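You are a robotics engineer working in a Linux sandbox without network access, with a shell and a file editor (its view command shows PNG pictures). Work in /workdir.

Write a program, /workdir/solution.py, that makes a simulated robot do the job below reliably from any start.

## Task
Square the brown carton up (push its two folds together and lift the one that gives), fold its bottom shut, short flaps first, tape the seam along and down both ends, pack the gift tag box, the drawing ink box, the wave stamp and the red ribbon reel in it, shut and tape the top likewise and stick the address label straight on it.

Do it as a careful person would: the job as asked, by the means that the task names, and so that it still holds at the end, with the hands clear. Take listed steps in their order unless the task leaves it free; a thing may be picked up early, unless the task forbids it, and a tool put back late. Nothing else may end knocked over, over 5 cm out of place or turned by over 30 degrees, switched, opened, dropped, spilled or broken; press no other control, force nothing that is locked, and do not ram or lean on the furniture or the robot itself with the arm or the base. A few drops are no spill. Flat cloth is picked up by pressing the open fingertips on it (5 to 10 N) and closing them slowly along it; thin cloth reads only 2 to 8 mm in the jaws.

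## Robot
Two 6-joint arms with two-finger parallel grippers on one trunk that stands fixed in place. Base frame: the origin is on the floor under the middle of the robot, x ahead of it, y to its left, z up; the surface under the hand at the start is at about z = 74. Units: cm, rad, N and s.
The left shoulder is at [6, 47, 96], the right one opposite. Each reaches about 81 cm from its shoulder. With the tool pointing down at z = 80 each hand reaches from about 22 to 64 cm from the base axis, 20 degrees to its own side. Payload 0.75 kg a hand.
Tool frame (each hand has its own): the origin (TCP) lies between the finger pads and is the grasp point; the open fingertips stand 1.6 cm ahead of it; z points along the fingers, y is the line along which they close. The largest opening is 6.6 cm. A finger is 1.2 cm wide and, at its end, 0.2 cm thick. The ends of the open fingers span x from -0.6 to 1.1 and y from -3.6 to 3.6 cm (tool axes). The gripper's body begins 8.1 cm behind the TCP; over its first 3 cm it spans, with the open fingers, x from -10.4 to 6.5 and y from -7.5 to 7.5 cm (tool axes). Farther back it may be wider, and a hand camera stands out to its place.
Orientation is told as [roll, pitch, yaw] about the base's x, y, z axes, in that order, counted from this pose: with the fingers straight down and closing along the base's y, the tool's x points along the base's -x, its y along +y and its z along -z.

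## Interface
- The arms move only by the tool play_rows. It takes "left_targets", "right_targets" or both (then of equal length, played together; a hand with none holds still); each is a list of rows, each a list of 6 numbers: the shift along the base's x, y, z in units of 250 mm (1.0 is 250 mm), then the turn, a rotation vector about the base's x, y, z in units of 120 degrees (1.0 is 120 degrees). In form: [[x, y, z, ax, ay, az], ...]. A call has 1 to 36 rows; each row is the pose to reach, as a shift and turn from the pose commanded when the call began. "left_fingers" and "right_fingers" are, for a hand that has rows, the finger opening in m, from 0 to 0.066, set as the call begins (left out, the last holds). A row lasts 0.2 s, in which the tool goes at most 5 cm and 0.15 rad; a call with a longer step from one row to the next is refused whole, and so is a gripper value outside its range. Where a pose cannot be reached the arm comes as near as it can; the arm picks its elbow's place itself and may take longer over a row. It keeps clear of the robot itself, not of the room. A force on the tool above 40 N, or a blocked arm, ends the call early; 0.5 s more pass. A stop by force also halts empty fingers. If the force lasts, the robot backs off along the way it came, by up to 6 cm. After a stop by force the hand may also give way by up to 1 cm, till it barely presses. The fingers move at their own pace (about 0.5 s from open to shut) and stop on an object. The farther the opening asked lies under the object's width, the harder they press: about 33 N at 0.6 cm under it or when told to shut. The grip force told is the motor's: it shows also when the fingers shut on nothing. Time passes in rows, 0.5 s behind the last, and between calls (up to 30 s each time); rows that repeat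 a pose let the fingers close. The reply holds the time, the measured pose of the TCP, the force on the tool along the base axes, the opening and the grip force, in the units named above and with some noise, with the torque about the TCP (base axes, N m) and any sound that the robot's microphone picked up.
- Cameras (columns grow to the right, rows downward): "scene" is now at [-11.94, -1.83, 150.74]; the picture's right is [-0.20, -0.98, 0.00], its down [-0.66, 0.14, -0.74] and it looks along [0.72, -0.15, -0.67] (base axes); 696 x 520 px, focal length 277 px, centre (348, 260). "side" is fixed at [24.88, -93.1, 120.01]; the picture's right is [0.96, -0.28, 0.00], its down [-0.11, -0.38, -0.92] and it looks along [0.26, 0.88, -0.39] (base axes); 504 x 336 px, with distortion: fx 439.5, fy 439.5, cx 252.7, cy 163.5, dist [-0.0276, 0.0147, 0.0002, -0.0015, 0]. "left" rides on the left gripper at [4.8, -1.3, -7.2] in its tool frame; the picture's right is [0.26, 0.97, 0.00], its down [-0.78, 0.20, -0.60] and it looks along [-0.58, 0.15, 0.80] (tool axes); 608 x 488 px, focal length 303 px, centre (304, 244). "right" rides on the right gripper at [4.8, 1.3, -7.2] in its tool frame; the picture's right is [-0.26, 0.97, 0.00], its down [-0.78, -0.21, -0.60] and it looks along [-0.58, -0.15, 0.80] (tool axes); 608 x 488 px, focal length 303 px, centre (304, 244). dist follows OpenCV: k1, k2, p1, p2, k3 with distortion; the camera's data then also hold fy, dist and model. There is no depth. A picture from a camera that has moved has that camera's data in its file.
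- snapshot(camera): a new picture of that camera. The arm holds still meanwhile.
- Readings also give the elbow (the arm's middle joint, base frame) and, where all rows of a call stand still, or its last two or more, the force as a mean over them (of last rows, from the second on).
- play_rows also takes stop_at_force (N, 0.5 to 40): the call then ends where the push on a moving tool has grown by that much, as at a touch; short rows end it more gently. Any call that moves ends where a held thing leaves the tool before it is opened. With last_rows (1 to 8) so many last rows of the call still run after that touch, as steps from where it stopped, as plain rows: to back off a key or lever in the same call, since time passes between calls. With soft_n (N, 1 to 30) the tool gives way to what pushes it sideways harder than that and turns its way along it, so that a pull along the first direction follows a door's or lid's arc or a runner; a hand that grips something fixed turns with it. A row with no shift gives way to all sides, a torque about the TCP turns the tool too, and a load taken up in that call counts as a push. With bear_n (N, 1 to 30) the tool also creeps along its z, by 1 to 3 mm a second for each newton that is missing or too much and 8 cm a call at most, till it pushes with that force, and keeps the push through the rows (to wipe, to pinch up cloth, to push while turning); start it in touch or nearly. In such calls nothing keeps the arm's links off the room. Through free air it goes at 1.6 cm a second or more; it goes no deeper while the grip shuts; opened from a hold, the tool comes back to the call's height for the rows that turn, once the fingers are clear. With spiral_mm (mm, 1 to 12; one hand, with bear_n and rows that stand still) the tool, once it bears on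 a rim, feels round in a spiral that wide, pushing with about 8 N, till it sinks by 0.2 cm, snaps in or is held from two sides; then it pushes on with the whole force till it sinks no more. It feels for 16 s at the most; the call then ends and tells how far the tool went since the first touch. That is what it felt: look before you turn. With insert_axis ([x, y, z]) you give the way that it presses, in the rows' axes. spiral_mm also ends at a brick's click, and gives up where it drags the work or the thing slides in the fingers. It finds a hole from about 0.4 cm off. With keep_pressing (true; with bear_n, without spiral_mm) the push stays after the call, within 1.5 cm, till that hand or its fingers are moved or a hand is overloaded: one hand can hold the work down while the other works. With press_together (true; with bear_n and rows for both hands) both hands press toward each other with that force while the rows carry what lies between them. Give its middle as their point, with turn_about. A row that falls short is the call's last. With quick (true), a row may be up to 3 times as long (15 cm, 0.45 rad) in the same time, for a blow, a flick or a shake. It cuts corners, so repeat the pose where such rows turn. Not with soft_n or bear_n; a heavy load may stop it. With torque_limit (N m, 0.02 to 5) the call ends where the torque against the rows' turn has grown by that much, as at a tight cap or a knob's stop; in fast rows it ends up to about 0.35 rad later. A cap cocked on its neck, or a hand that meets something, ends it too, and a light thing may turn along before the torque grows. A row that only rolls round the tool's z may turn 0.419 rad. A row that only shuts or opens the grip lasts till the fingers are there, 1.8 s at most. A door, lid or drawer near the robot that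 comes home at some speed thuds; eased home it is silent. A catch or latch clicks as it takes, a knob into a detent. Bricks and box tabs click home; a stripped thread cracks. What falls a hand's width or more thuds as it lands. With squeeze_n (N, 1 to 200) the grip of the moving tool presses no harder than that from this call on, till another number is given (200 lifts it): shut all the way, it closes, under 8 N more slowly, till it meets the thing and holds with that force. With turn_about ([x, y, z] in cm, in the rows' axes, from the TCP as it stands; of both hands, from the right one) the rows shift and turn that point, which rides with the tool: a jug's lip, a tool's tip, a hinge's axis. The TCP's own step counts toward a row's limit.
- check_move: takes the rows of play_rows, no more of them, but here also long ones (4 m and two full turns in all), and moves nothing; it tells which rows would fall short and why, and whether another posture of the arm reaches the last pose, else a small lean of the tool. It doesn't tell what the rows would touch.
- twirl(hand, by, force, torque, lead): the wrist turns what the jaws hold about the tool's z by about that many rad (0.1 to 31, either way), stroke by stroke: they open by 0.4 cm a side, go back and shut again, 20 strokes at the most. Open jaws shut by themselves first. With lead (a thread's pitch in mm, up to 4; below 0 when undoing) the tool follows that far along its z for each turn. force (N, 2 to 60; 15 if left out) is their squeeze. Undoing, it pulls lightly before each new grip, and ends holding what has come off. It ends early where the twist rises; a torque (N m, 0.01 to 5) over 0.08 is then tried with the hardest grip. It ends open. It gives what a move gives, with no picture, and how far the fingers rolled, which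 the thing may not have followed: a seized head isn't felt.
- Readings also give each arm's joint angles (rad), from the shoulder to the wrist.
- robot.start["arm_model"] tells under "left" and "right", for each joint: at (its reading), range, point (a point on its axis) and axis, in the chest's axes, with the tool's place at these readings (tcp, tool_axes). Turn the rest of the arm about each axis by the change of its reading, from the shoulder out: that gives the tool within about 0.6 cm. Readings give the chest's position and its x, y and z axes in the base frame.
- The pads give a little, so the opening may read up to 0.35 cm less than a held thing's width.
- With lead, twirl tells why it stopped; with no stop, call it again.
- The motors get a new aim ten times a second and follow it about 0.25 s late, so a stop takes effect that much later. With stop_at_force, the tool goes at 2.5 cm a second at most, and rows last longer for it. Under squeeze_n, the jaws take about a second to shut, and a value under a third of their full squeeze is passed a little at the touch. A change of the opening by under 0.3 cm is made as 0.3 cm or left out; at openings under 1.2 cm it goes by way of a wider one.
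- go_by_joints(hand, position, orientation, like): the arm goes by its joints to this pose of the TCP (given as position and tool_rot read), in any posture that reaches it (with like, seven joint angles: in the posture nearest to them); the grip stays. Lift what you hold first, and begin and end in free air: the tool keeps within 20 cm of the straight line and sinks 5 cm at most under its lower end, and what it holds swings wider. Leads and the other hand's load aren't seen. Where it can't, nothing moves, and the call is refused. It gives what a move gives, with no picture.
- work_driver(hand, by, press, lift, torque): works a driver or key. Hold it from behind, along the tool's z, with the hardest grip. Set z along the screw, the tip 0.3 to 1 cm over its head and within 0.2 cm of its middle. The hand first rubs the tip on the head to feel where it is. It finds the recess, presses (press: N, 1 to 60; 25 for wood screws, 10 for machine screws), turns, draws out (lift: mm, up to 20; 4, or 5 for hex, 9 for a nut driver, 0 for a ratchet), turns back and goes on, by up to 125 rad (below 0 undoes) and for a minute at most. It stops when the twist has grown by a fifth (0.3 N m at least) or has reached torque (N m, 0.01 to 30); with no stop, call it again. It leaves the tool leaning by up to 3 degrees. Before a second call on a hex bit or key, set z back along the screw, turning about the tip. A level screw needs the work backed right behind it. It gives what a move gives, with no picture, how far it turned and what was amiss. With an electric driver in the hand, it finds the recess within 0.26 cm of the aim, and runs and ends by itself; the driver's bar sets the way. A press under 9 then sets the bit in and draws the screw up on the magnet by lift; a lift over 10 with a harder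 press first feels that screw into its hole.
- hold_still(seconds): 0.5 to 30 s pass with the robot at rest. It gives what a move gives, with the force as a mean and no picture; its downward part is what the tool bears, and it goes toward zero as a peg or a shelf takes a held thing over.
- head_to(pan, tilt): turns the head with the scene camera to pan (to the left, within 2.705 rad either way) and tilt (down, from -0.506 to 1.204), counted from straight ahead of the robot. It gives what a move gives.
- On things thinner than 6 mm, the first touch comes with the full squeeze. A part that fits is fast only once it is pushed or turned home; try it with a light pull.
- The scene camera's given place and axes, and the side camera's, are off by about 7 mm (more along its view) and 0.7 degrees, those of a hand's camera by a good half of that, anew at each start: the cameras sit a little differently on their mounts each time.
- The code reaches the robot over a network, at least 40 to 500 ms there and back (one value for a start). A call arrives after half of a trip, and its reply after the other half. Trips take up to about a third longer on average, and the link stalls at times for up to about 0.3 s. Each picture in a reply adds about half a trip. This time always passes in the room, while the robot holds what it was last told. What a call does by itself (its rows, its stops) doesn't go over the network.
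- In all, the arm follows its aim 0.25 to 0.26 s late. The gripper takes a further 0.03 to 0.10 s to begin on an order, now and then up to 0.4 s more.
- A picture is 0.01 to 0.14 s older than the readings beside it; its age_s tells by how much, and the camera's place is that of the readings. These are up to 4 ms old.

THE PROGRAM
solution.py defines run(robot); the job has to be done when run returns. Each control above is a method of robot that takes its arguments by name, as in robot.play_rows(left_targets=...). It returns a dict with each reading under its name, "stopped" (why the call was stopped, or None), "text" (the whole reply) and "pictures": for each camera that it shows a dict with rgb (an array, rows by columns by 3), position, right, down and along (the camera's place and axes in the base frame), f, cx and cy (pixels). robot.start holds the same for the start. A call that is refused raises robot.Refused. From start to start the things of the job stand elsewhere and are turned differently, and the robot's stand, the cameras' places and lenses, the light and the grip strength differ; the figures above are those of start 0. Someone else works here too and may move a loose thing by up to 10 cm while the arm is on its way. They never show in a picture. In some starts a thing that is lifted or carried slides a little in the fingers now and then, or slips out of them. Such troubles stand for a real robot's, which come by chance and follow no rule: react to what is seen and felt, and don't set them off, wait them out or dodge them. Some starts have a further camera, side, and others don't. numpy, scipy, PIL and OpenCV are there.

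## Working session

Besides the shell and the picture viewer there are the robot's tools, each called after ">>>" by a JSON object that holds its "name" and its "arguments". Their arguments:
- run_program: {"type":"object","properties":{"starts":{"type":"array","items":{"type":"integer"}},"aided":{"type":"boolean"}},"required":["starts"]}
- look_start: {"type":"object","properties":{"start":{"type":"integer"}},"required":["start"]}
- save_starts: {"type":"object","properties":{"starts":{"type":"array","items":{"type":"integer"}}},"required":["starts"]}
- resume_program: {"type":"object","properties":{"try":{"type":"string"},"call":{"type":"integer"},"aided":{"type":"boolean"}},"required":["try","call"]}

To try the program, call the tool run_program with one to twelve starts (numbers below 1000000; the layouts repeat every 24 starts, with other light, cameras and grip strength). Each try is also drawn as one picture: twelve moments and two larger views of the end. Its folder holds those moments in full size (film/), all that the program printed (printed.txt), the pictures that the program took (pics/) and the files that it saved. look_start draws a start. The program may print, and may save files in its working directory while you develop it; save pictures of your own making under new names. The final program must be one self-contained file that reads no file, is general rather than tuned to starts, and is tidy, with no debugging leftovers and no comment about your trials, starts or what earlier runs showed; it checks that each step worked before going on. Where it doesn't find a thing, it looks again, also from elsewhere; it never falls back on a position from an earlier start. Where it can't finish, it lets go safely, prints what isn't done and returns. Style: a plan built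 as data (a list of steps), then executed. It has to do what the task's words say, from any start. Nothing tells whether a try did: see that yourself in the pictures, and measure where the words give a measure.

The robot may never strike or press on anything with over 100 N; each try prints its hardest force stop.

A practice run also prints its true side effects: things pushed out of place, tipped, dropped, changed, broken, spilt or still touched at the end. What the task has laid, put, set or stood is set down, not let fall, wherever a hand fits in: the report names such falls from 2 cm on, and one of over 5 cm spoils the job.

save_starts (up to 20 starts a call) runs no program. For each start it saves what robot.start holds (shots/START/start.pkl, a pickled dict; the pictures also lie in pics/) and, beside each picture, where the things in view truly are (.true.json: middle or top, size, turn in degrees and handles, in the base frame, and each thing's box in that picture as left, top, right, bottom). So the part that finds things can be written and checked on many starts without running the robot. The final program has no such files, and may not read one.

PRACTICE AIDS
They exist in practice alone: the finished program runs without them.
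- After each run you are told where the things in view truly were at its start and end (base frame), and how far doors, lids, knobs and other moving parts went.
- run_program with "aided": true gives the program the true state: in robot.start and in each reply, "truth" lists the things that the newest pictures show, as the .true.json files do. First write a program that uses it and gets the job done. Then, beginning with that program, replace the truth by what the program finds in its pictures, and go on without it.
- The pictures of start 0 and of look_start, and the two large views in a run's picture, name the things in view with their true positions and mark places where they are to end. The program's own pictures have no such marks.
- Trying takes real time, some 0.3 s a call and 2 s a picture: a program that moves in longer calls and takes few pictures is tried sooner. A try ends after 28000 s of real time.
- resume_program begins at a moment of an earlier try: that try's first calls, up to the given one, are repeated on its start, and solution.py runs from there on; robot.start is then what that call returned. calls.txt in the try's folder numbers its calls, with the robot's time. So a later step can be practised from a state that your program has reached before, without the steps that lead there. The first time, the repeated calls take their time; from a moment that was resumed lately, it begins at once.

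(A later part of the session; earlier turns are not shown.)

```bash
cd /workdir && cat src/e_job.py src/b_arms.py
```

```text
# ---------------------------------------------------------------- looking

HEAD = dict(pan=-0.3, tilt=0.9)
PARK = {'left': (vec(31, 27, 103), aim(-30, 15)), 'right': (vec(34, -52, 103), aim(0, 15))}
LOW_FLOOR = 83.0


def remounted(view, mount):
    """A camera's (eye, axes), shifted and turned on its mount."""
    return view[0] + view[1] @ mount[:3], view[1] @ exp_rot(np.radians(mount[3:]))


def carried(view, first, last):
    """A camera's (eye, axes) after the hand that bears it has gone from one pose to another."""
    turn = last[1] @ first[1].T
    return last[0] + turn @ (view[0] - first[0]), turn @ view[1]


class Job(Motion):
    """The robot with all that it has found out so far."""

    def __init__(self, robot):
        super().__init__(robot)
        self.table_colours = {}
        self.mounts = dict.fromkeys(('scene', *HANDS), np.zeros(6))
        self.goods, self.held = [replace(goods) for goods in GOODS], dict.fromkeys(HANDS)
        self.edge = self.label = self.gun = self.gun_home = self.gun_grip = self.gun_hold = self.tube = self.box = None
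        self.floor = LOW_FLOOR

    def look(self, camera='scene'):
        picture = Picture(self.robot.snapshot(camera=camera)['pictures'][camera], self.table_colours.get(camera))
        self.table_colours[camera] = picture.table
        picture.eye, picture.axes = remounted((picture.eye, picture.axes), self.mounts[camera])
        if camera in HANDS:
            arm = self.arms[camera]
            picture.eye, picture.axes = carried((picture.eye + arm.offset, picture.axes), arm.as_read(arm.joints), arm.pose)
            finger = np.vstack([cuboid((-0.7, 1.2), (-0.4, 0.6), (2.0,)), cuboid((-2.5, 2.6), (-1.2, 4.5), (-5,))]) + vec(0, arm.width / 2, 0)
            picture.hidden_only_by([arm.pose[0] + (finger * (1, side, 1)) @ arm.pose[1].T for side in (1, -1)])
        if self.edge:
            picture.crop(self.edge)
        return picture

    def park(self, *hands):
        hands = [hand for hand in hands or HANDS if gap(self.arms[hand].goal, PARK[hand])[0] > 1.5]
        if hands:
            self.travel({hand: PARK[hand] for hand in hands}, self.floor)


def front_edge(picture):
    """The x at which the table top begins."""
    xs, ys = np.meshgrid(np.arange(20, 46, 0.25), np.arange(-60, 15, 1.0), indexing='ij')
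    top = sample(picture.paint('table'), picture.project(np.dstack([xs, ys, np.full_like(xs, TABLE)]))) > 0.5
    begins = np.array([top[i:i + 8].all(0) & ~top[i - 1] for i in range(4, len(top) - 8)])
    votes = np.convolve(begins.sum(1), np.ones(5), 'same')
    if votes.max() < 8:
        raise Trouble("the table's edge is not to be seen")
    return float(xs[4 + votes.argmax(), 0])


def fit_goods(picture, goods, guess, reach):
    turning = goods.period > 15
    fit = locate(picture, goods.shape, guess, reach, range(0, goods.period, 15), (2, 2, 15 * turning, 0))
    return refine(picture, goods.shape, fit.values, (1, 1, 8 * turning, 0.4), slack=0.7) if picture.eye[2] < 115 else fit


def find_goods(picture, goods, guess, reach):
    fit = fit_goods(picture, goods, guess, reach)
    return fit.values if fit.good else None


def find_gun(picture, guess, reach):
    fit = locate(picture, gun_shape, np.append(guess, GUN_MIDDLE), reach, range(-45, 46, 5), (2, 2, 6, 0))
    if picture.eye[2] < 115:
        fit = refine(picture, gun_shape, fit.values, (1, 1, 4, 0.5), slack=0.8)
    return fit.values[:3] if fit.good else None


def find_label(picture, guess, reach):
    fit = locate(picture, label_shape, guess, reach, range(-45, 46, 5), (2, 2, 8, 0), on_dark=True)
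    return fit.values if fit.good and fit.edges > 0.7 else None


def find_flat_carton(picture):
    fit = locate(picture, tube_shape, vec(48, -14, 0, 2, TABLE), 18, range(-50, 51, 5), (2, 2, 6, 0, 0))
    return fit.values if fit.good else None


def views(job):
    """Pictures of the table from one place after the other."""
    job.park()
    yield job.look()
    for hand, x, y in (('left', 42, 10), ('right', 44, -50), ('right', 52, -20), ('left', 50, 20), ('right', 42, -78)):
        heading = heading_of(vec(x, y, 0) - job.arms[hand].shoulder)
        job.travel({hand: (vec(x, y, 102), aim(heading, 10))}, job.floor, {hand: WIDEST})
        yield job.look(hand)
        yield job.look()
        job.park()


def survey(job):
    job.edge = job.tube = job.gun = job.label = None
    for goods in job.goods:
        goods.place = None
    for picture in views(job):
        if job.edge is None:
            job.edge = front_edge(picture)
            picture.crop(job.edge)
        if job.tube is None:
            job.tube = find_flat_carton(picture)
        if job.gun is None:
            job.gun = find_gun(picture, vec(44, -52, 5), 16)
        if job.label is None:
            job.label = find_label(picture, vec(61, 9, 0, LABEL_HEIGHT), 12)
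        for goods in job.goods:
            if goods.place is None:
                goods.place = find_goods(picture, goods, vec(48, 0, 0, TABLE), 28)
        if all(found is not None for found in (job.tube, job.gun, job.label, *(goods.place for goods in job.goods))):
            return
    raise Trouble('not all things are to be seen')


# ---------------------------------------------------------------- calibration

# The joints read off in patterns that nearly cancel at the fingertips, and a little each by itself.
MISREADINGS = np.radians([(-1.1, 0, 0, 3.5, 0, 0), (0, 0.4, -0.6, 0, 1.7, 0), (0, 0, 0, 0, 0, 2.2), *np.eye(6)[:3] * 0.35])
# Where the hands look from: x, y, z, heading, tilt.
LOOKOUTS = {'left': [(38, 8, 99, -35, 0), (38, -3, 95, -60, 20), (46, 6, 94, -90, 32), (30, -2, 95, -20, 20)],
            'right': [(38, -28, 99, 45, -5), (32, -24, 96, 0, 15), (46, -42, 95, 90, 25), (44, -12, 95, 55, 10)]}
# The unknowns: the three cameras' mounts, the two arms' misreadings, then the shift and turn of each thing.
MOUNT, MISREAD, THINGS = {'scene': slice(0, 6), 'left': slice(6, 12), 'right': slice(12, 18)}, {'left': slice(18, 24), 'right': slice(24, 30)}, 30


def sight(picture, camera, parts_of, arm=None):
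    """A picture, and parts as it shows them if the unknowns have given values.  arm: the one that has carried the camera there."""
    joints, pose = (arm.joints, arm.pose) if arm else (None, None)
    ahead = [((part - picture.eye) @ picture.axes[:, 2]).min() > 3 for _, part in parts_of(np.zeros(60))]

    def shape(unknowns):
        eye, axes = remounted((picture.eye, picture.axes), unknowns[MOUNT[camera]])
        if arm:
            eye, axes = carried((eye, axes), pose, arm.chain(joints + unknowns[MISREAD[camera]] @ MISREADINGS)[0])
        return [(names, picture.eye + (part - eye) @ axes @ picture.axes.T) for names, part in itertools.compress(parts_of(unknowns), ahead)]
    return picture, shape


def calibrate(job):
    """Find the things, and from how all cameras see them, how the joints misread and how the cameras sit."""
    job.robot.head_to(**HEAD)
    job.take_stock()
    survey(job)
    things = [(tube_shape, job.tube), (label_shape, job.label)] + [(goods.shape, goods.place) for goods in job.goods]

    def table_top(unknowns):
        return [part for (shape, place), by in zip(things, unknowns[THINGS:].reshape(-1, 3)) for part in shape(np.append(place[:3] + by, place[3:]))]

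    job.park()
    sights = [sight(job.look(), 'scene', table_top)]
    for hand, arm in job.arms.items():
        for x, y, z, heading, tilt in LOOKOUTS[hand]:
            job.travel({hand: (vec(x, y, z), aim(heading, tilt))}, LOW_FLOOR + 5, {hand: WIDEST})
            job.stay([hand], 1)
            picture = job.look(hand)
            sights.append(sight(picture, hand, table_top, arm))
        fingers = fingertip_parts(arm.pose, arm.width)
        sights.append(sight(picture, hand, lambda _, parts=fingers: parts))
        job.park()
    spread = np.r_[0.5, 0.5, 1, 0.5, 0.5, 0.5, np.tile((0.3, 0.3, 0.5, 0.3, 0.3, 0.3), 2), np.ones(12), np.tile((3, 3, 5), len(things))]
    unknowns, shares = adjust(sights, 0 * spread, spread, (8, 6, 5, 4, 3, 2, 1.2, 0.7, 0.4, 0.2))
    for camera in job.mounts:
        job.mounts[camera] = job.mounts[camera] + unknowns[MOUNT[camera]]
    for hand, arm in job.arms.items():
        change = unknowns[MISREAD[hand]] @ MISREADINGS
        arm.misread, arm.joints = arm.misread + change, arm.joints + change
        arm.pose = arm.chain(arm.joints)[0]
    job.take_stock()
    log('calib', *[np.degrees(arm.misread) for arm in job.arms.values()], [round(edges * 100) for edges, _ in shares])
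    if np.median([edges for edges, _ in shares]) < 0.6:
        raise Trouble('the pictures do not agree')
    survey(job)


# ---------------------------------------------------------------- the arms

HANDS = ('left', 'right')
OTHER = {'left': 'right', 'right': 'left'}
UPPER_ARM, FOREARM, WRIST, ELBOW_BEND = 30.594, 30.0, 20.0, 0.1974
LOW_STOPS = vec(-3.054, -1.815, 0.62, -3.054, -1.832, -3.054)
HIGH_STOPS = vec(3.054, 1.2217, 3.106, 3.054, 2.199, 3.054)
TRAILING = vec(1.5, 10, 7, 3, 3, 4) / 1000
STIFFNESS = vec(86, 270, 225, 35, 75, 20) * 100
WIDEST, REACH = 6.6, 59.3
HAND_HULL = np.vstack([cuboid((0,), (-3.6, 3.6), (TIP,)), cuboid((-2.2, 2.2), (-8, 8), (-6.5, -9.5)),
                       cuboid((6.5,), (-3, 3), (-7, -9)), cuboid((-10.4,), (-2.5, 2.5), (-10, -13.5)),
                       cuboid((-3, 3), (-3, 3), (-WRIST,))])


class Slipped(Trouble):
    """What the fingers held has left them."""


class Arm:
    """One arm's kinematics, its latest readings and what it has been told.

    A pose is (TCP, tool axes).  misread: what has to be added to the joints' readings; offset: how far the hand has been
    seen off besides; load: the corners of what is held; bearing: where pushes act; the last two in the tool's axes.
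    """

    def __init__(self, name):
        self.name, self.sense = name, -1.0 if name == 'left' else 1.0
        self.shoulder = vec(6, -47 * self.sense, 96)
        self.pose = self.goal = self.sent = self.joints = self.aimed = self.force = self.width = self.squeeze = None
        self.trim = self.push = self.offset = self.bearing = NONE
        self.lag = self.misread = np.zeros(6)
        self.load = None

    def read(self, reply):
        self.joints = np.delete(vec(*reply[f'{self.name}_joint angles']), 2) + self.misread
        self.pose = self.chain(self.joints)[0]
        self.force = vec(*reply[f'{self.name}_contact_force'])
        self.width, self.squeeze = reply[f'{self.name}_gripper_width'], reply[f'{self.name}_grasp_force']

    def room(self, joints):
        """The least distance from the joints' stops."""
        return float(np.minimum(joints - self.misread - LOW_STOPS, HIGH_STOPS - joints + self.misread).min())

    def as_read(self, joints):
        """The pose that the robot takes these true joint angles for."""
        return self.chain(joints - self.misread)[0]

    def rest(self):
        """Take the measured pose for the commanded one."""
        self.goal, self.sent, self.aimed = self.pose, self.as_read(self.joints), self.joints
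        self.trim = self.push = NONE

    def seen_off(self, by):
        """The hand has been seen so far from where it was thought to be; this holds till it travels elsewhere."""
        self.offset, self.shoulder = self.offset + by, self.shoulder + by
        self.pose, self.goal, self.sent = (shifted(pose, by) for pose in (self.pose, self.goal, self.sent))

    def catch_up(self, free):
        """Trim the command by what the hand is off its goal along these base axes."""
        trim = self.trim + 0.8 * np.clip(self.goal[0] - self.pose[0], -1.5, 1.5) * free
        self.trim = trim * 3 / max(3, norm(trim))

    def chain(self, joints):
        """The pose, the elbow, the wrist and the axes of the six joints."""
        waist = rot_z(self.sense * joints[0])
        elbow = self.shoulder + waist @ rot_y(joints[1] + ELBOW_BEND)[:, 2] * UPPER_ARM
        forearm = waist @ rot_y(joints[1] + joints[2])
        wrist = elbow + forearm[:, 2] * FOREARM
        rolled = forearm @ rot_z(self.sense * joints[3])
        axes = rolled @ rot_y(joints[4]) @ rot_z(self.sense * joints[5])
        pins = [self.sense * UP, waist[:, 1], waist[:, 1], self.sense * forearm[:, 2], rolled[:, 1], self.sense * axes[:, 2]]
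        return (wrist + axes[:, 2] * WRIST, axes), elbow, wrist, np.array(pins)

    def postures(self, pose):
        """Both sets of joint angles that give a pose, whatever the joints' stops."""
        x, y, z = pose[0] - pose[1][:, 2] * WRIST - self.shoulder
        span = math.sqrt(x * x + y * y + z * z)
        if not 5 < span < UPPER_ARM + FOREARM - 0.01:
            return []
        waist, slope = math.atan2(y, x), math.atan2(math.hypot(x, y), z)
        upper = slope - math.acos((UPPER_ARM ** 2 + span ** 2 - FOREARM ** 2) / (2 * UPPER_ARM * span)) - ELBOW_BEND
        fore = slope + math.acos((FOREARM ** 2 + span ** 2 - UPPER_ARM ** 2) / (2 * FOREARM * span))
        m = (rot_z(waist) @ rot_y(fore)).T @ pose[1]
        bend = math.acos(min(1.0, max(-1.0, m[2, 2])))
        return [vec(self.sense * waist, upper, fore - upper, self.sense * math.atan2(k * m[1, 2], k * m[0, 2]),
                    k * bend, self.sense * math.atan2(k * m[2, 1], -k * m[2, 0])) for k in (1, -1)]

    def nearest(self, pose, joints):
        return min(self.postures(pose), key=lambda q: abs(q - joints)[3:5].sum(), default=None)

    def room_along(self, joints, path):
        """The least distance from the joints' stops and from a straight wrist along a path; below 0 if it is not possible."""
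        room, last = self.room(joints), path[0]
        for pose in path[1:]:
            distance, angle = gap(last, pose)
            for part in between(last, pose, math.ceil(max(distance / 4, angle / 0.15, 1))):
                following = self.nearest(part, joints)
                if following is None or abs(following - joints).max() > 0.9:
                    return -1.0
                joints, room = following, min(room, self.room(following), abs(following[4]) - 0.1)
            last = pose
        return room

    def posture_for(self, path):
        """The room along a path and the joint angles to begin it with."""
        options = [(self.room_along(q, path), q) for q in self.postures(path[0])]
        return max(options, key=lambda o: min(o[0], 0.25) + 0.1 * (o[1][4] > 0) * (o[0] > 0.05), default=(-1.0, None))

    def within_reach(self, pose):
        """The pose, drawn in if it is a little too far off."""
        out = pose[0] - pose[1][:, 2] * WRIST - self.shoulder
        return shifted(pose, -unit(out) * np.clip(norm(out) - REACH, 0, 3))

    def commands(self, path, push):
        """What to command so that the soft joints follow a path and press with a force: (pose, joints' state) a row."""
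        lag, last, rows = self.lag, self.aimed, []
        for i, pose in enumerate(path):
            joints = self.nearest(self.within_reach(shifted(pose, self.trim)), last)
            if joints is None or self.room(joints) < min(-0.1, self.room(last) - 1e-6) or abs(joints - last).max() > 0.7:
                raise Trouble(f'the {self.name} arm cannot follow its path at {np.round(pose[0])}')
            lag, last = np.clip(lag + (joints - last) / 0.012, -1, 1), joints
            (tcp, axes), elbow, wrist, pins = self.chain(joints)
            levers = np.cross(pins, tcp - np.array([self.shoulder, self.shoulder, elbow, wrist, wrist, wrist]))
            yielding = (levers + np.cross(pins, axes @ self.bearing)) / STIFFNESS[:, None]
            upper, fore, hand = np.diff([self.shoulder, elbow, wrist, tcp], axis=0) @ np.cross(pins[1], UP) / (30, 30, 20)
            sag = vec(0, 12 * upper + 11 * fore + 3 * hand, 6 * fore + 3 * hand, -0.55 * levers[3, 2], -0.25 * levers[4, 2], 0) / 1000
            force = self.push + (push - self.push) * min(1, (i + 1) / min(len(path), 4))
            told = np.clip(joints + TRAILING * lag - sag + yielding @ force, LOW_STOPS + self.misread - 0.01, HIGH_STOPS + self.misread + 0.01)
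            rows.append((self.as_read(told), (lag, joints)))
        return rows

    def lowest(self, pose=None):
        """The height of the lowest point of hand and load."""
        tcp, axes = pose or self.pose
        return tcp[2] + (np.vstack([HAND_HULL, HAND_HULL if self.load is None else self.load]) @ axes[2]).min()

    def raised(self, pose, floor):
        """The pose lifted till hand and load clear a height, and drawn in if the arm is too short for that."""
        tcp = pose[0] + UP * max(0.0, floor - self.lowest(pose))
        out = tcp - pose[1][:, 2] * WRIST - self.shoulder
        if tcp[2] > pose[0][2] and norm(out) > 58:
            tcp = tcp - unit(at_height(out, 0)) * (norm(out[:2]) - math.sqrt(58 ** 2 - out[2] ** 2))
        return tcp, pose[1]

    def sweep(self, first, last, floor):
        """A path that is straight in the joints but keeps above a height."""
        for count in range(2, 120):
            path = [self.chain(first + (last - first) * i / count)[0] for i in range(count + 1)]
            steps = np.array([gap(a, b) for a, b in zip(path, path[1:])]).max(0)
            if steps[0] < 4.4 and steps[1] < 0.135 and abs(last - first).max() / count < 0.2:
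                break
        return [self.raised(pose, floor) for pose in path[1:]]


class Motion:
    """Moves the two arms along paths."""

    def __init__(self, robot):
        self.robot = robot
        self.left, self.right = Arm('left'), Arm('right')
        self.arms = {'left': self.left, 'right': self.right}
        self.heard = []
        self.read(robot.start)
        for arm in self.arms.values():
            arm.rest()

    def read(self, reply):
        for arm in self.arms.values():
            arm.read(reply)
        self.heard += str(reply.get('heard') or '').replace(',', ' ').split()

    def play(self, paths, fingers=None, push=None, **options):
        """Play one path for each named hand, a pose a row."""
        count = max(map(len, paths.values()))
        paths = {hand: path + path[-1:] * (count - len(path)) for hand, path in paths.items()}
        push = {hand: (push or {}).get(hand, self.arms[hand].push) for hand in paths}
        options.update({f'{hand}_fingers': min(width, WIDEST) / 100 for hand, width in (fingers or {}).items()})
        for _ in range(8):
            paths = self._play_till_stop(paths, push, options)
            if not paths:
                return
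        raise Trouble('the arm stops again and again')

    def _play_till_stop(self, paths, push, options):
        """Returns what is left of the paths after a harmless stop."""
        arms = [self.arms[hand] for hand in paths]
        rows, last = [], [arm.sent for arm in arms]
        for i, row in enumerate(zip(*(arm.commands(paths[arm.name], push[arm.name]) for arm in arms))):
            steps = np.array([gap(a, b[0]) for a, b in zip(last, row)]).max(0)
            parts = math.ceil(max(steps[0] / 4.9, steps[1] / 0.147, 1))
            rows += [(i, poses, [state for _, state in row]) for poses in zip(*(between(a, b[0], parts) for a, b in zip(last, row)))]
            last = rows[-1][1]
        for first in range(0, len(rows), 36):
            chunk = rows[first:first + 36]
            targets = {f'{arm.name}_targets': [[*((poses[k][0] - arm.sent[0]) / 25).tolist(),
                                                *(log_rot(poses[k][1] @ arm.sent[1].T) * 1.5 / math.pi).tolist()]
                                               for _, poses, _ in chunk] for k, arm in enumerate(arms)}
            reply = self.robot.play_rows(**targets, **options)
            self.read(reply)
            short = [key for key in reply if 'out of reach' in key]
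            if reply['stopped'] or short:
                for arm in arms:
                    arm.rest()
                why = reply['stopped'] or short[0]
                if 'left the tool' not in why:
                    raise Trouble(why)
                if any(arm.load is not None and (len(arms) == 1 or f'{arm.name} hand' in why) for arm in arms):
                    raise Slipped(why)
                row = int((re.findall(r'row (\d+)', why) or [1])[0])
                return {hand: path[chunk[min(row, len(chunk)) - 1][0]:] for hand, path in paths.items()}
            for arm, pose, state in zip(arms, *chunk[-1][1:]):
                arm.goal, arm.sent, arm.push = paths[arm.name][chunk[-1][0]], pose, push[arm.name]
                arm.lag, arm.aimed = state
        return None

    def move(self, ways, speed=15.0, spin=0.6, hold=0, **options):
        """Go straight through a pose or a list of poses with each named hand, both in step."""
        ways = {hand: way if isinstance(way, list) else [way] for hand, way in ways.items()}
        paths = {hand: [self.arms[hand].goal] for hand in ways}
        for k in range(max(map(len, ways.values()))):
            ends = {hand: way[min(k, len(way) - 1)] for hand, way in ways.items()}
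            distance, angle = np.array([gap(paths[hand][-1], ends[hand]) for hand in ways]).max(0)
            count = math.ceil(max(distance / speed * 5, angle / spin * 5, 1) - 1e-6)
            for hand in ways:
                paths[hand] += between(paths[hand][-1], ends[hand], count)
        self.play({hand: path[1:] + path[-1:] * hold for hand, path in paths.items()}, **options)

    def shift(self, hand, by, **options):
        self.move({hand: shifted(self.arms[hand].goal, by)}, **options)

    def stay(self, hands, rows=3, **options):
        self.play({hand: [self.arms[hand].goal] * rows for hand in hands}, **options)

    def grip(self, hand, width, rows=4, **options):
        self.stay([hand], rows, fingers={hand: width}, **options)

    def settle(self, *hands, within=0.25, free=(1, 1, 1)):
        """Trim the command till the hands read where they are meant to be, along the base axes in which they are free."""
        for _ in range(3):
            off = [arm for arm in map(self.arms.get, hands) if norm((arm.goal[0] - arm.pose[0]) * free) > within]
            if not off:
                return
            for arm in off:
                arm.catch_up(free)
            self.stay([arm.name for arm in off], 2)

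    def descend(self, hand, pose):
        """Go down to a pose step by step; False, and up again, if something is in the way."""
        arm = self.arms[hand]
        first = arm.goal
        for count, stage in enumerate(between(first, pose, math.ceil(gap(first, pose)[0]))):
            step, before = arm.goal[0][2] - stage[0][2], arm.pose[0][2]
            self.move({hand: stage}, speed=6)
            behind = arm.pose[0][2] - stage[0][2]
            if count == 0:
                arm.trim = arm.trim - UP * np.clip(behind - 0.15, 0, 0.6)
            elif before - arm.pose[0][2] < 0.4 * step and behind > 0.85:
                self.move({hand: first})
                return False
        return True

    def lower(self, hand, pose):
        """Go down to a pose in small steps, but no farther than the hand follows."""
        arm = self.arms[hand]
        for stage in between(arm.goal, pose, math.ceil(gap(arm.goal, pose)[0] / 0.6)):
            before = arm.pose[0][2]
            self.move({hand: stage}, speed=3, hold=1)
            if before - arm.pose[0][2] < 0.2 and arm.pose[0][2] - stage[0][2] > 0.4:
                return False
        return True

    def feel(self, poses):
        """Lower each hand from above its pose in small steps till it sinks no more; returns how far above the pose it is then."""
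        depth = dict.fromkeys(poses, -0.9)
        self.move({hand: shifted(pose, UP * 0.9) for hand, pose in poses.items()}, speed=4, hold=1)
        sinking = list(poses)
        while sinking:
            before = {hand: self.arms[hand].pose[0][2] for hand in sinking}
            for hand in sinking:
                depth[hand] += 0.45
            self.move({hand: shifted(poses[hand], -UP * depth[hand]) for hand in sinking}, speed=2.5, hold=1)
            sinking = [hand for hand in sinking if before[hand] - self.arms[hand].pose[0][2] > 0.15
                       or self.arms[hand].pose[0][2] - self.arms[hand].goal[0][2] < 0.1]
            if max(depth.values()) > 2.6:
                raise Trouble('nothing is felt under the fingers')
        log('felt', *[f'{h} {depth[h]:.1f} {self.arms[h].pose[0][2] - poses[h][0][2]:.2f}' for h in poses])
        return {hand: self.arms[hand].pose[0][2] - pose[0][2] for hand, pose in poses.items()}

    def press(self, poses, force):
        """Feel for what lies under each hand at its pose and press on it."""
        heights = self.feel(poses)
        for hand, height in heights.items():
            self.arms[hand].seen_off(-UP * height)
        self.move(poses, speed=3, hold=1, push=dict.fromkeys(poses, -UP * force))
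        return heights

    def by_joints(self, arm, pose, like):
        joints = arm.nearest(pose, like)
        if joints is None:
            raise Trouble(f'the {arm.name} hand cannot reach {np.round(pose[0])}')
        sent = arm.as_read(joints)
        reply = self.robot.go_by_joints(hand=arm.name, position=(sent[0] - arm.offset).tolist(), orientation=roll_pitch_yaw(sent[1] @ TOOL_DOWN),
                                        like=np.insert(joints - arm.misread, 2, 0).tolist())
        self.read(reply)
        arm.rest()
        if reply['stopped']:
            raise Trouble(reply['stopped'])
        arm.goal, arm.sent, arm.aimed = pose, sent, arm.nearest(pose, arm.joints)

    def take_stock(self):
        """Make sure of what both arms are told, by a small move to a stated pose."""
        for arm in self.arms.values():
            self.by_joints(arm, arm.raised(arm.pose, arm.lowest() + 1), arm.joints)

    def lift(self, hands, floor, push=None):
        """Ease off and rise till these hands clear a height."""
        arms = [self.arms[hand] for hand in hands]
        ups = {arm.name: arm.raised(arm.goal, floor) for arm in arms}
        push = {hand: (push or {}).get(hand, NONE) for hand in hands}
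        if any(gap(ups[arm.name], arm.goal)[0] > 0.2 or norm(arm.push - push[arm.name]) > 0 for arm in arms):
            self.move(ups, speed=18, push=push)

    def travel(self, ways, floor, fingers=None, speed=15.0, push=None):
        """Up, across above a height and down to the first pose of each way, in a posture that can go on along that way."""
        ways = {hand: way if isinstance(way, list) else [way] for hand, way in ways.items()}
        self.lift(list(ways), floor, push)
        paths = {}
        for hand, way in ways.items():
            arm = self.arms[hand]
            arm.seen_off(-arm.offset)
            arm.trim, above = NONE, arm.raised(way[0], floor)
            room, joints = arm.posture_for([above] + way)
            if room < -0.05:
                raise Trouble(f'the {hand} hand cannot reach {np.round(way[0][0])}')
            present = arm.nearest(arm.goal, arm.joints)
            if present[4] * joints[4] < 0 or min(abs(present[4]), abs(joints[4])) < 0.12:
                self.lift([hand], floor + 7, push)
                above = arm.raised(above, floor + 7)
                self.by_joints(arm, above, joints)
                paths[hand] = [above]
            else:
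                paths[hand] = arm.sweep(present, joints, floor)
        self.play(paths, fingers, push)
        if any(gap(self.arms[hand].goal, way[0])[0] > 0.05 for hand, way in ways.items()):
            self.move({hand: way[0] for hand, way in ways.items()}, speed)
```

```bash
cd /workdir && cat src/g_carton.py
```

```text
# ---------------------------------------------------------------- squaring the carton

FLAT_Y, FLAT_HEADING = -16.5, 18.0
ASTRIDE = 3.0


def on_flat(tube, along, across, z=TABLE + 1.6):
    return placed(vec(along, across, 0), tube, z)


def lay_out_carton(job):
    """Slide the flat carton to where both hands reach its folds, pressing on it with the fingertips."""
    wanted = vec(max(42.5, job.edge + 8.5), FLAT_Y, FLAT_HEADING)
    for _ in range(7):
        job.park()
        tube = find_flat_carton(job.look())
        if tube is None:
            raise Trouble('the flat carton is not to be seen')
        job.tube = tube
        distance, turn = norm(tube[:2] - wanted[:2]), wanted[2] - tube[2]
        log('flat', tube); tc()
        if distance < 1.8 and abs(turn) < 6:
            return
        stages = [tube[:3] + (wanted - tube[:3]) * share for share in np.linspace(0, 1, 5)]
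        spots = {'left': (-3, 6, -62, 42), 'right': (-3, -16, 45, 25)}
        ways = {hand: [tip_at(on_flat(stage, along, across), aim(heading, tilt)) for stage in stages]
                for hand, (along, across, heading, tilt) in spots.items()}
        if job.left.posture_for(ways['left'])[0] < 0.05 or distance > 5:
            ways = {'right': [tip_at(on_flat(vec(*stage[:2], tube[2]), 0, -7), aim(45, 25)) for stage in stages]}
        job.travel({hand: [shifted(way[0], UP * 2)] + way for hand, way in ways.items()}, job.floor, dict.fromkeys(ways, 0))
        drag(job, ways, 7)
    raise Trouble('the flat carton does not slide into place')


def fold_point(tube, angle):
    """The outside of the upper right fold when the side walls stand at this angle."""
    across = -LENGTH / 2 - WIDTH * cosd(angle) - np.interp(angle, (0, 90, 150), (0.3, 0.2, 0))
    return on_flat(tube, 0, across, TABLE + BOARD + WIDTH * sind(angle) + np.interp(angle, (2, 40, 90), (-0.1, 0.2, 0.35)))


def right_hand_at(tube, point, tilt, width):
    """The right hand leaning to the left, with its front fingertip at a point and the other one behind and below it."""
    front = level(tube[2] + 90) * cosd(tilt) + UP * sind(tilt)
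    return tip_at(point - front * (width / 2 + 0.1), aim(tube[2] + 90, tilt, -90))


def astride(tube, angle, back=0.0, above=0.0):
    """The right hand with one fingertip on the top wall and the other finger against the fold."""
    tilt = np.interp(angle, (90, 150), (42, 22))
    overlap = ASTRIDE * (cosd(tilt) + sind(tilt) / tand(max(angle, 90 - tilt)))
    point = at_height(fold_point(tube, angle), TABLE + 2 * BOARD + WIDTH * sind(angle) + above)
    return right_hand_at(tube, point + level(tube[2] + 90) * (overlap - back), tilt, ASTRIDE)


def facing_fold(tube, angle, distance):
    """The open right hand with the fold midway between its fingertips, so far ahead of them."""
    axes = aim(tube[2] + 90, 42, -90)
    return tip_at(fold_point(tube, angle) - axes[:, 2] * distance, axes)


def left_stop(tube, tilt, back=0.0):
    """The left fingertips on the table at the lower left fold."""
    return tip_at(on_flat(tube, 0, LENGTH / 2 + 0.4 + back, TABLE + 0.1), aim(FLAT_HEADING - 100, tilt, -90))


def wall_angle(job, reach=4, turns=(0,)):
    """Find the carton lying on its side; returns how far its side walls stand open."""
    picture = job.look()
    fits = [locate(picture, tube_shape, vec(*job.tube[:3], angle, TABLE), reach, turns, (2, 2, 5, 12, 0)) for angle in (2, 18, 34, 55, 76, 94)]
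    fit = max(fits, key=lambda fit: fit.edges * fit.fill)
    fit = refine(picture, tube_shape, fit.values, (1, 1, 3, 8, 0), slack=1)
    log('tube', fit.values, fit.edges, fit.fill, fit.shown); tc()
    if not fit.good or fit.edges < 0.65:
        raise Trouble('the carton is not to be seen')
    job.tube = fit.values
    job.floor = max(LOW_FLOOR, TABLE + WIDTH * sind(min(job.tube[3], 90)) + 4)
    return job.tube[3]


def find_tube(job):
    job.park()
    return wall_angle(job, 13, range(-40, 41, 8))


def lift_fold(job):
    """Push the two folds of the flat carton together and lift the right one, till it stays somewhat open."""
    tube = job.tube
    leftward, stop = level(tube[2] + 90), left_stop(tube, 31)
    first = right_hand_at(tube, fold_point(tube, 2), 32, 1.3)
    first = shifted(first, UP * (TABLE + TIP * cosd(32) + 0.85 * sind(32) - first[0][2]))
    outside = {'left': left_stop(tube, 31, 1.7), 'right': shifted(first, -leftward * 1.7)}
    job.travel({'left': [shifted(outside['left'], UP * 4), stop, left_stop(tube, 43)],
                'right': [shifted(outside['right'], UP * 4)] + [astride(tube, angle) for angle in (10, 60, 110, 140)]},
               LOW_FLOOR, {'left': 0, 'right': 1.3})
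    job.settle(*HANDS)
    job.press(outside, 2)
    job.move({'left': stop, 'right': first}, speed=2, hold=1, push={'left': -leftward * 3 - UP * 3, 'right': leftward * 3 - UP})
    job.stay(HANDS, 6, push={'left': -leftward * 17 - UP * 7, 'right': leftward * 17})
    arms('folds')
    job.floor = TABLE + WIDTH + 4
    for angle, force, speed in ((7, 17, 2), (14, 13, 2.5), (25, 11, 3), (40, 9, 4), (55, 7, 4), (68, 6, 4), (45, 2, 6)):
        push = unit(stop[0] - fold_point(tube, angle)) * force
        job.move({'left': stop, 'right': right_hand_at(tube, fold_point(tube, angle), 32, 1.3)}, speed=speed, hold=1,
                 push={'left': -at_height(push, 0) - UP * 6, 'right': push})
    job.move({'right': right_hand_at(tube, fold_point(tube, 20) - leftward * 2, 32, 1.3)}, speed=6, push={'right': NONE})
    job.stay(['left'], 2, push={'left': NONE})
    job.move({'left': shifted(stop, leftward * 3 + UP * 5), 'right': facing_fold(tube, 25, 7)}, fingers={'right': 5.5})
    if wall_angle(job, 10) < 10:
        raise Trouble('the fold has not lifted')


def push_back(job):
    """Push the carton back to the right where it has crept away."""
    tube = job.tube
    way = [left_stop(tube, 45, back) for back in (2.5, FLAT_Y - tube[1])]
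    job.travel({'left': [shifted(way[0], UP * 3)] + way}, job.floor, {'left': 0})
    job.settle('left')
    job.press({'left': way[0]}, 2)
    job.move({'left': way[1]}, speed=5, hold=1, push={'left': NONE})
    job.move({'left': shifted(left_stop(tube, 45, FLAT_Y - tube[1] + 4), UP * 3)}, speed=8)
    tube[:2] += level(tube[2] + 90)[:2] * (FLAT_Y - tube[1])


def straddle_fold(job):
    """Put the left hand at the lower left fold as a stop, and the right one astride the upper right fold."""
    tube = job.tube
    angle, stop = tube[3], left_stop(tube, 43)
    job.travel({'left': [shifted(left_stop(tube, 43, 2), UP * 4), stop],
                'right': [facing_fold(tube, angle, 5)] + [astride(tube, stage) for stage in (angle, 90, 140)]},
               job.floor, {'left': 0, 'right': 5.5})
    job.settle(*HANDS)
    job.press({'left': left_stop(tube, 43, 2)}, 2)
    job.move({'left': stop, 'right': facing_fold(tube, angle, 1)}, speed=4, push={'left': -UP * 2})
    job.move({'right': facing_fold(tube, angle, -1.5)}, speed=4)
    job.move({'right': astride(tube, angle, 0.5)}, speed=3, fingers={'right': ASTRIDE})


def push_open(job):
    """Push the side walls upright, then bear on the top so that the carton stays without the stop."""
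    tube, arm = job.tube, job.right
    leftward, stop = level(tube[2] + 90), left_stop(tube, 43)

    def push_to(angle):
        force = np.interp(angle, (20, 60), (7, 5))
        job.move({'left': stop, 'right': astride(tube, angle)}, speed=4,
                 push={'left': -leftward * force - UP * 2, 'right': leftward * force - UP * np.interp(angle, (30, 86), (1, 8))})
        arms(f'{angle:.0f}')

    job.floor = TABLE + WIDTH + 4
    for angle in np.linspace(tube[3], 92, math.ceil(abs(92 - tube[3]) / 15) + 1):
        push_to(angle)
    seen = wall_angle(job)
    if seen < 70:
        raise Trouble('the side walls have not come up')
    if seen < 88:
        angle += 92 - seen
        push_to(angle)
    for _ in range(6):
        job.stay(HANDS, 3, push={'left': NONE, 'right': leftward * 5 - UP * 12})
        arms('bear', ['right'])
        if arm.force[2] > 17:
            break
        arm.trim = arm.trim - UP * np.clip((21 - arm.force[2]) / 15, 0.3, 0.8)
    job.move({'left': [shifted(stop, leftward + UP * 0.7), shifted(stop, leftward * 14 + UP * 12)]}, speed=12)
    job.tube = tube
    arms('left off'); tc(snap=True)
    return angle


def bend(job, angle):
    """Bend the carton past square as far as it goes and let it spring back."""
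    tube, arm = job.tube, job.right
    for stage in np.linspace(angle, 139, 6)[1:]:
        arm.trim = arm.trim * np.interp(stage, (110, 135), (1, 0.6))
        push = level(tube[2] + 90) * np.interp(stage, (90, 115), (5, 2)) - UP * np.interp(stage, (100, 135), (12, 9))
        job.move({'right': astride(tube, stage)}, speed=5, push={'right': push})
        arms(f'{stage:.0f}', ['right'])
    job.stay(['right'], 15)
    arms('over', ['right']); tc(snap=True)
    arm.trim = NONE
    job.move({'right': [astride(tube, 139 - 54 * share, 1.5 * share, 2 * share) for share in np.linspace(0.2, 1, 5)]},
             speed=7, push={'right': NONE}, fingers={'right': 5})
    job.move({'right': facing_fold(tube, 88, 7)}, fingers={'right': WIDEST})


def square_carton(job):
    for _ in range(7):
        angle = find_tube(job)
        if angle > 85:
            return
        if job.tube[1] > FLAT_Y + 9:
            push_back(job)
            continue
        if angle < 10:
            lift_fold(job)
        straddle_fold(job)
        bend(job, push_open(job))
    raise Trouble('the carton does not stay square')


# ---------------------------------------------------------------- turning the carton

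ON_FLAPS, ON_BOTTOM, HALF_HEIGHT = TABLE + 12.1, TABLE + 5.25, 5.25


@dataclass
class Box:
    """The standing carton; folds as in box_shape."""
    middle: np.ndarray
    heading: float
    skew: float = 0.0
    folds: np.ndarray = field(default_factory=lambda: np.zeros(4))

    @property
    def along(self):
        return level(self.heading)

    @property
    def across(self):
        return level(self.heading + 90)

    @property
    def top(self):
        return self.middle + UP * HALF_HEIGHT

    def hinge(self, flap):
        """The middle of an upper flap's hinge and the way out of the carton there."""
        sign, across = (1, -1)[flap % 2], level(self.heading + 90 - self.skew)
        if flap < 2:
            return self.middle + across * sign * (WIDTH + BOARD) / 2 + UP * LONG_HINGE, self.across * sign
        return self.middle + self.along * sign * (LENGTH + BOARD) / 2 + UP * SHORT_HINGE, np.cross(across, UP) * sign


def fit_box(picture, box, reach, turn):
    shape, guess = box_shape(box.middle[2]), vec(*box.middle[:2], box.heading, 0, *box.folds)
    guesses = [search(picture, shape, guess, reach, turns) for turns in ([0], range(-turn, turn + 1, 6))]
    guesses += [guesses[0] + np.eye(8)[2] * turn for turn in (-8, 8)]
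    fits = [refine(picture, shape, start, (2, 2, 8, 8, 10, 10, 10, 10), slack=2) for start in guesses]
    return refine(picture, shape, max(fits, key=lambda fit: fit.edges * fit.fill).values, (1, 1, 5, 5, 8, 8, 8, 8), slack=1)


def is_clear(fit):
    log('box', fit.values, fit.edges, fit.fill, fit.shown); tc()
    return fit.good and fit.edges > 0.65


def find_box(job, park=HANDS):
    if park:
        job.park(*park)
    for reach, turn in ((12, 30), (28, 84)):
        fit = fit_box(job.look(), job.box, reach, turn)
        if is_clear(fit):
            break
    if not fit.good:
        raise Trouble('the carton is not to be seen')
    job.box = Box(at_height(fit.values, job.box.middle[2]), fit.values[2], fit.values[3], fit.values[4:])
    job.floor = job.box.middle[2] + LONG_HINGE + FLAP * max(0, *map(cosd, job.box.folds)) + 2.5
    return job.box


def check_unmoved(job):
    """With the hands nearly there, make sure that the carton still stands where it was seen."""
    box = job.box
    fit = fit_box(job.look(), box, 12, 30)
    if is_clear(fit) and (norm(fit.values[:2] - box.middle[:2]) > 2.5 or abs(fit.values[2] - box.heading) > 10):
        raise Trouble('the carton has been moved')


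def work_spot(job, y):
    return vec(np.clip(job.edge + 9.5, 43.5, 44.5), y, 0)


def tip_up(job):
    """Pinch the near flap of the top wall and swing the carton up by a quarter turn."""
    tube = job.tube
    middle, end = on_flat(tube, 0, -WIDTH / 2 * cosd(tube[3]), TABLE + BOARD + WIDTH / 2), work_spot(job, -14.5)
    pinch = yawed(tube[2]) @ vec(-10.7, -1 - WIDTH / 2 * cosd(tube[3]), 7.25)

    def pose(turn, clear=0.0, back=0.0):
        axes = yawed((20 - tube[2]) * turn / 90) @ about(level(tube[2] + 90), turn)
        height = TABLE + clear + (ON_FLAPS - TABLE) * sind(turn) + (BOARD + WIDTH / 2) * cosd(turn)
        return at_height(middle + (end - middle) * turn / 90, height) + axes @ (pinch - level(tube[2]) * back), axes @ aim(tube[2] + 50, 90, 90)

    carry = [pose(turn, 3) for turn in range(0, 91, 15)]
    job.travel({'right': [pose(0, back=5), pose(0)] + carry + [pose(90, -0.3)]}, job.floor, {'right': 4.5})
    job.settle('right')
    job.move({'right': pose(0)}, speed=6, hold=1)
    job.grip('right', 0, 4, squeeze_n=200)
    arms('pinched', ['right']); tc(snap=True)
    if not 0.05 < job.right.width < 0.8:
        raise Trouble('the flap is not in the fingers')
    job.box, job.floor = Box(at_height(end, ON_FLAPS), -70), ON_FLAPS + 15
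    job.move({'right': carry[:4]}, speed=7, spin=0.4); tc('half', True)
    job.move({'right': carry[4:]}, speed=7, spin=0.4, hold=1); tc('up', True)
    job.move({'right': pose(90, -0.3)}, speed=3, hold=2)
    job.grip('right', 3.5, 3)
    job.move({'right': pose(90, back=5)}, speed=8)


def stands(job):
    job.park()
    return job.box is not None and is_clear(fit_box(job.look(), job.box, 12, 30))


def stand_up(job):
    for _ in range(4):
        if stands(job):
            job.tube = None
            return
        job.box = None
        square_carton(job)
        tip_up(job)
    raise Trouble('the carton does not stand')


def each_hand(pairs):
    return {hand: [pair[hand] for pair in pairs] for hand in pairs[0]}


def swinging_way(box, shift, turn, flap, roll, lean):
    """From above an upper flap down to where it is pinched, then along with the carton.  lean: the hand's, in the flap's plane."""
    (hinge, outward), fold = box.hinge(flap), box.folds[flap]
    rise = UP * cosd(fold) - outward * sind(fold)
    axes = about(outward * cosd(fold) + UP * sind(fold), lean) @ aim(heading_of(outward), fold, roll)
    way = [(box.middle + shift * share + yawed(turn * share) @ (hinge - box.middle + rise * (FLAP - 2)), yawed(turn * share) @ axes)
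           for share in np.linspace(0, 1, 7)]
    return [shifted(way[0], rise * 5), *way, shifted(way[-1], yawed(turn) @ rise * 5)]


def swing(job, spot, heading, flap):
    """Pinch a standing flap, this one if it can be reached, and slide the carton to a spot and a heading."""
    box = job.box
    shift, turn = at_height(spot - box.middle, 0), heading - box.heading
    flaps = [k for k in dict.fromkeys((flap, 1, 0, 2, 3)) if box.folds[k] < (60 if k < 2 else 20)]
    options = []
    for k, hand, roll, lean in itertools.product(flaps, HANDS, (90, -90), (0, 20, -20)):
        way = swinging_way(box, shift, turn, k, roll, lean)
        room = job.arms[hand].posture_for(way)[0]
        liking = 1 + (k == flap) + (hand == 'right') + 3 * (box.folds[k] < 20) + 0.5 * (lean == 0)
        options.append((min(room, 0.4) + (room > 0.02) * liking, hand, way))
    _, hand, way = max(options, key=lambda option: option[0])
    job.travel({hand: way}, job.floor, {hand: 4.5})
    job.settle(hand)
    job.move({hand: way[1]}, speed=8)
    job.grip(hand, 0, 4, squeeze_n=200)
    log('pinch', hand, job.arms[hand].width)
    if not 0.05 < job.arms[hand].width < 0.8:
        raise Trouble('the flap is not in the fingers')
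    job.box = Box(box.middle + shift, heading, box.skew, box.folds)
    job.move({hand: way[2:-1]}, speed=8, spin=0.5, hold=1)
    job.settle(hand, within=0.5, free=(1, 1, 0))
    job.grip(hand, 3, 2)
    job.move({hand: way[-1]})


def is_placed(job, y, heading, slack):
    return norm((job.box.middle - work_spot(job, y))[:2]) < slack and abs(job.box.heading - heading) < 2.5 * slack


def bring_box(job, y, heading, flap, slacks=(1.8, 2.7, 3.2, 3.5)):
    for slack in slacks:
        box = find_box(job)
        if is_placed(job, y, heading, slack):
            return box
        swing(job, work_spot(job, y), heading, flap)
    raise Trouble('the carton does not come into place')


def turn_round(job):
    """Turn the carton till its ends face the hands, and count its sides from there."""
    box = bring_box(job, -14.5, 110, 3)
    box.heading, box.folds = box.heading - 180, box.folds[[1, 0, 3, 2]]


# ---------------------------------------------------------------- folding

def fold_in(job, flaps, tilt, left_turn, force, folding):
    """Fold in one or both of two opposite flaps.  folding: the hands that fold; one that does not stops the carton at the wall."""
    hinges = dict(zip(HANDS, map(job.box.hinge, flaps)))
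    rests = {hand: min(0, job.box.folds[flap]) for hand, flap in zip(HANDS, flaps)}
    first = min(rests[hand] for hand in folding)

    def on_flap(hand, angle, clear=0.4, share=1.0):
        (hinge, outward), radius = hinges[hand], np.interp(angle, (0, 60, 95), (5.8, 4.9, 4.6)) * share
        return tip_at(hinge + UP * (radius * cosd(angle) + clear * sind(angle)) - outward * (radius * sind(angle) - clear * cosd(angle)),
                      aim(heading_of(-outward) + left_turn * (hand == 'left'), tilt))

    def hands(angle, clear=0.4, drift=NONE):
        return {hand: shifted(on_flap(hand, angle, clear), drift) if hand in folding else on_flap(hand, 0, clear - 0.1, 0) for hand in HANDS}

    def lag(hand):
        return (job.arms[hand].pose[0] - job.arms[hand].goal[0]) @ hinges[hand][1]

    def keep_up():
        """Trim the commands till the soft joints have caught up."""
        for _ in range(3):
            if sum(map(lag, HANDS)) > 3 or max(norm(arm.force) for arm in job.arms.values()) > 13 + 2.2 * force:
                job.move(outside, speed=6, push=dict.fromkeys(HANDS, NONE))
                raise Trouble('the flaps do not give')
            if max(map(lag, HANDS)) < 0.5:
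                return
            for hand, arm in job.arms.items():
                arm.catch_up((1, 1, hand in folding))
            job.stay(HANDS, 2)

    outside = {hand: on_flap(hand, rests[hand], 3) for hand in HANDS}
    job.travel(each_hand([outside, hands(first), hands(45), hands(98)]), job.floor, {'right': 5.4, 'left': 0 if left_turn else 5.4})
    job.settle(*HANDS)
    check_unmoved(job)
    job.move(hands(first), speed=6)
    for angle in [*np.arange(75, first, -15)[::-1], 98]:
        pressing = force * np.interp(angle - first, (0, 35), (0.3, 1))
        drift = sum((hinges[hand][1] * max(0, lag(hand)) for hand in HANDS if hand not in folding), NONE)
        job.move(hands(angle, drift=drift * (angle < 70)), speed=4, hold=1,
                 push={hand: -pressing * (outward * cosd(angle) + UP * sind(angle) * (hand in folding)) for hand, (_, outward) in hinges.items()})
        if angle < 90:
            keep_up()
        for arm in job.arms.values():
            arm.trim = arm.trim * np.interp(angle, (30, 45, 60, 75), (1, 0.75, 0.5, 0))
    job.stay(HANDS, 8)
    arms('folded'); tc(snap=True)
    job.move(each_hand([hands(70, 1.5), hands(45, 2)]), speed=8, push=dict.fromkeys(HANDS, NONE))
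    job.box.folds[[flap for hand, flap in zip(HANDS, flaps) if hand in folding]] = 50


def crease(job, flap):
    """Straddle an end wall and pinch its half-folded flap far down, so that it springs back to level; False if it did not go."""
    box = job.box
    hinge, outward = box.hinge(flap)

    def pose(width, height):
        return tip_at(hinge + box.across * 1.2 - outward * (width / 2 - max(0.3, width - 3.2)) + UP * height, aim(box.heading + 90, 8))

    job.travel({'right': [pose(4.5, 8), pose(4.5, -3.5)]}, job.floor, {'right': 4.5})
    job.settle('right')
    job.move({'right': [pose(4.5, 4), pose(4.5, -3.5)]}, speed=6)
    for width, rows in ((3.4, 2), (2.1, 10)):
        job.move({'right': pose(width, -3.5)}, fingers={'right': width}, hold=rows, squeeze_n=14)
    arms('crease', ['right']); tc(snap=True)
    creased = job.right.width < 2.7 and job.right.pose[0][2] - job.right.goal[0][2] < 1.8
    job.move({'right': pose(4.5, -3.5)}, fingers={'right': 4.5}, hold=1)
    job.move({'right': pose(4.5, 6)}, speed=10)
    return creased


def crease_short_flaps(job):
    for flap in (2, 3):
        for _ in range(4):
            before = job.box.middle
            creased = crease(job, flap)
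            if norm(find_box(job).middle - before) < 2.5 and creased:
                job.box.folds[flap] = 88
                break
        else:
            raise Trouble('a short flap does not go down')


def fold_short_flaps(job):
    for _ in range(3):
        before = bring_box(job, -14.5, -70, 1).middle
        fold_in(job, (3, 2), 58, 0, 3.5, HANDS)
        if norm(find_box(job).middle - before) < 2.5:
            return crease_short_flaps(job)
    raise Trouble('the carton slides away from the hands')


def see_long_flap(job, flap):
    """How far a long flap has stayed folded in."""
    box, picture, which = find_box(job), job.look(), np.arange(4) == flap
    fits = [refine(picture, box_shape(box.middle[2]), vec(*box.middle[:2], box.heading, box.skew, *np.where(which, fold, box.folds)),
                   (1, 1, 3, 3, *which * 10)) for fold in range(-25, 90, 25)]
    log('flaps', *[(round(fit.values[4 + flap]), round(fit.edges * 100)) for fit in fits])
    box.folds = max(fits, key=lambda fit: fit.edges).values[4:]
    return box.folds[flap]


def fold_long_flap(job, flap, slacks):
    """The near flap comes first: half sprung back, it keeps the short flaps out of the far one's way."""
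    see_long_flap(job, flap)
    for enough in (43, 43, 40, 37):
        bring_box(job, -9, -29, 1, slacks)
        fold_in(job, (0, 1), 52, 25, 7.5, (HANDS[flap],))
        if see_long_flap(job, flap) > enough:
            return
    raise Trouble('a long flap still stands')
```

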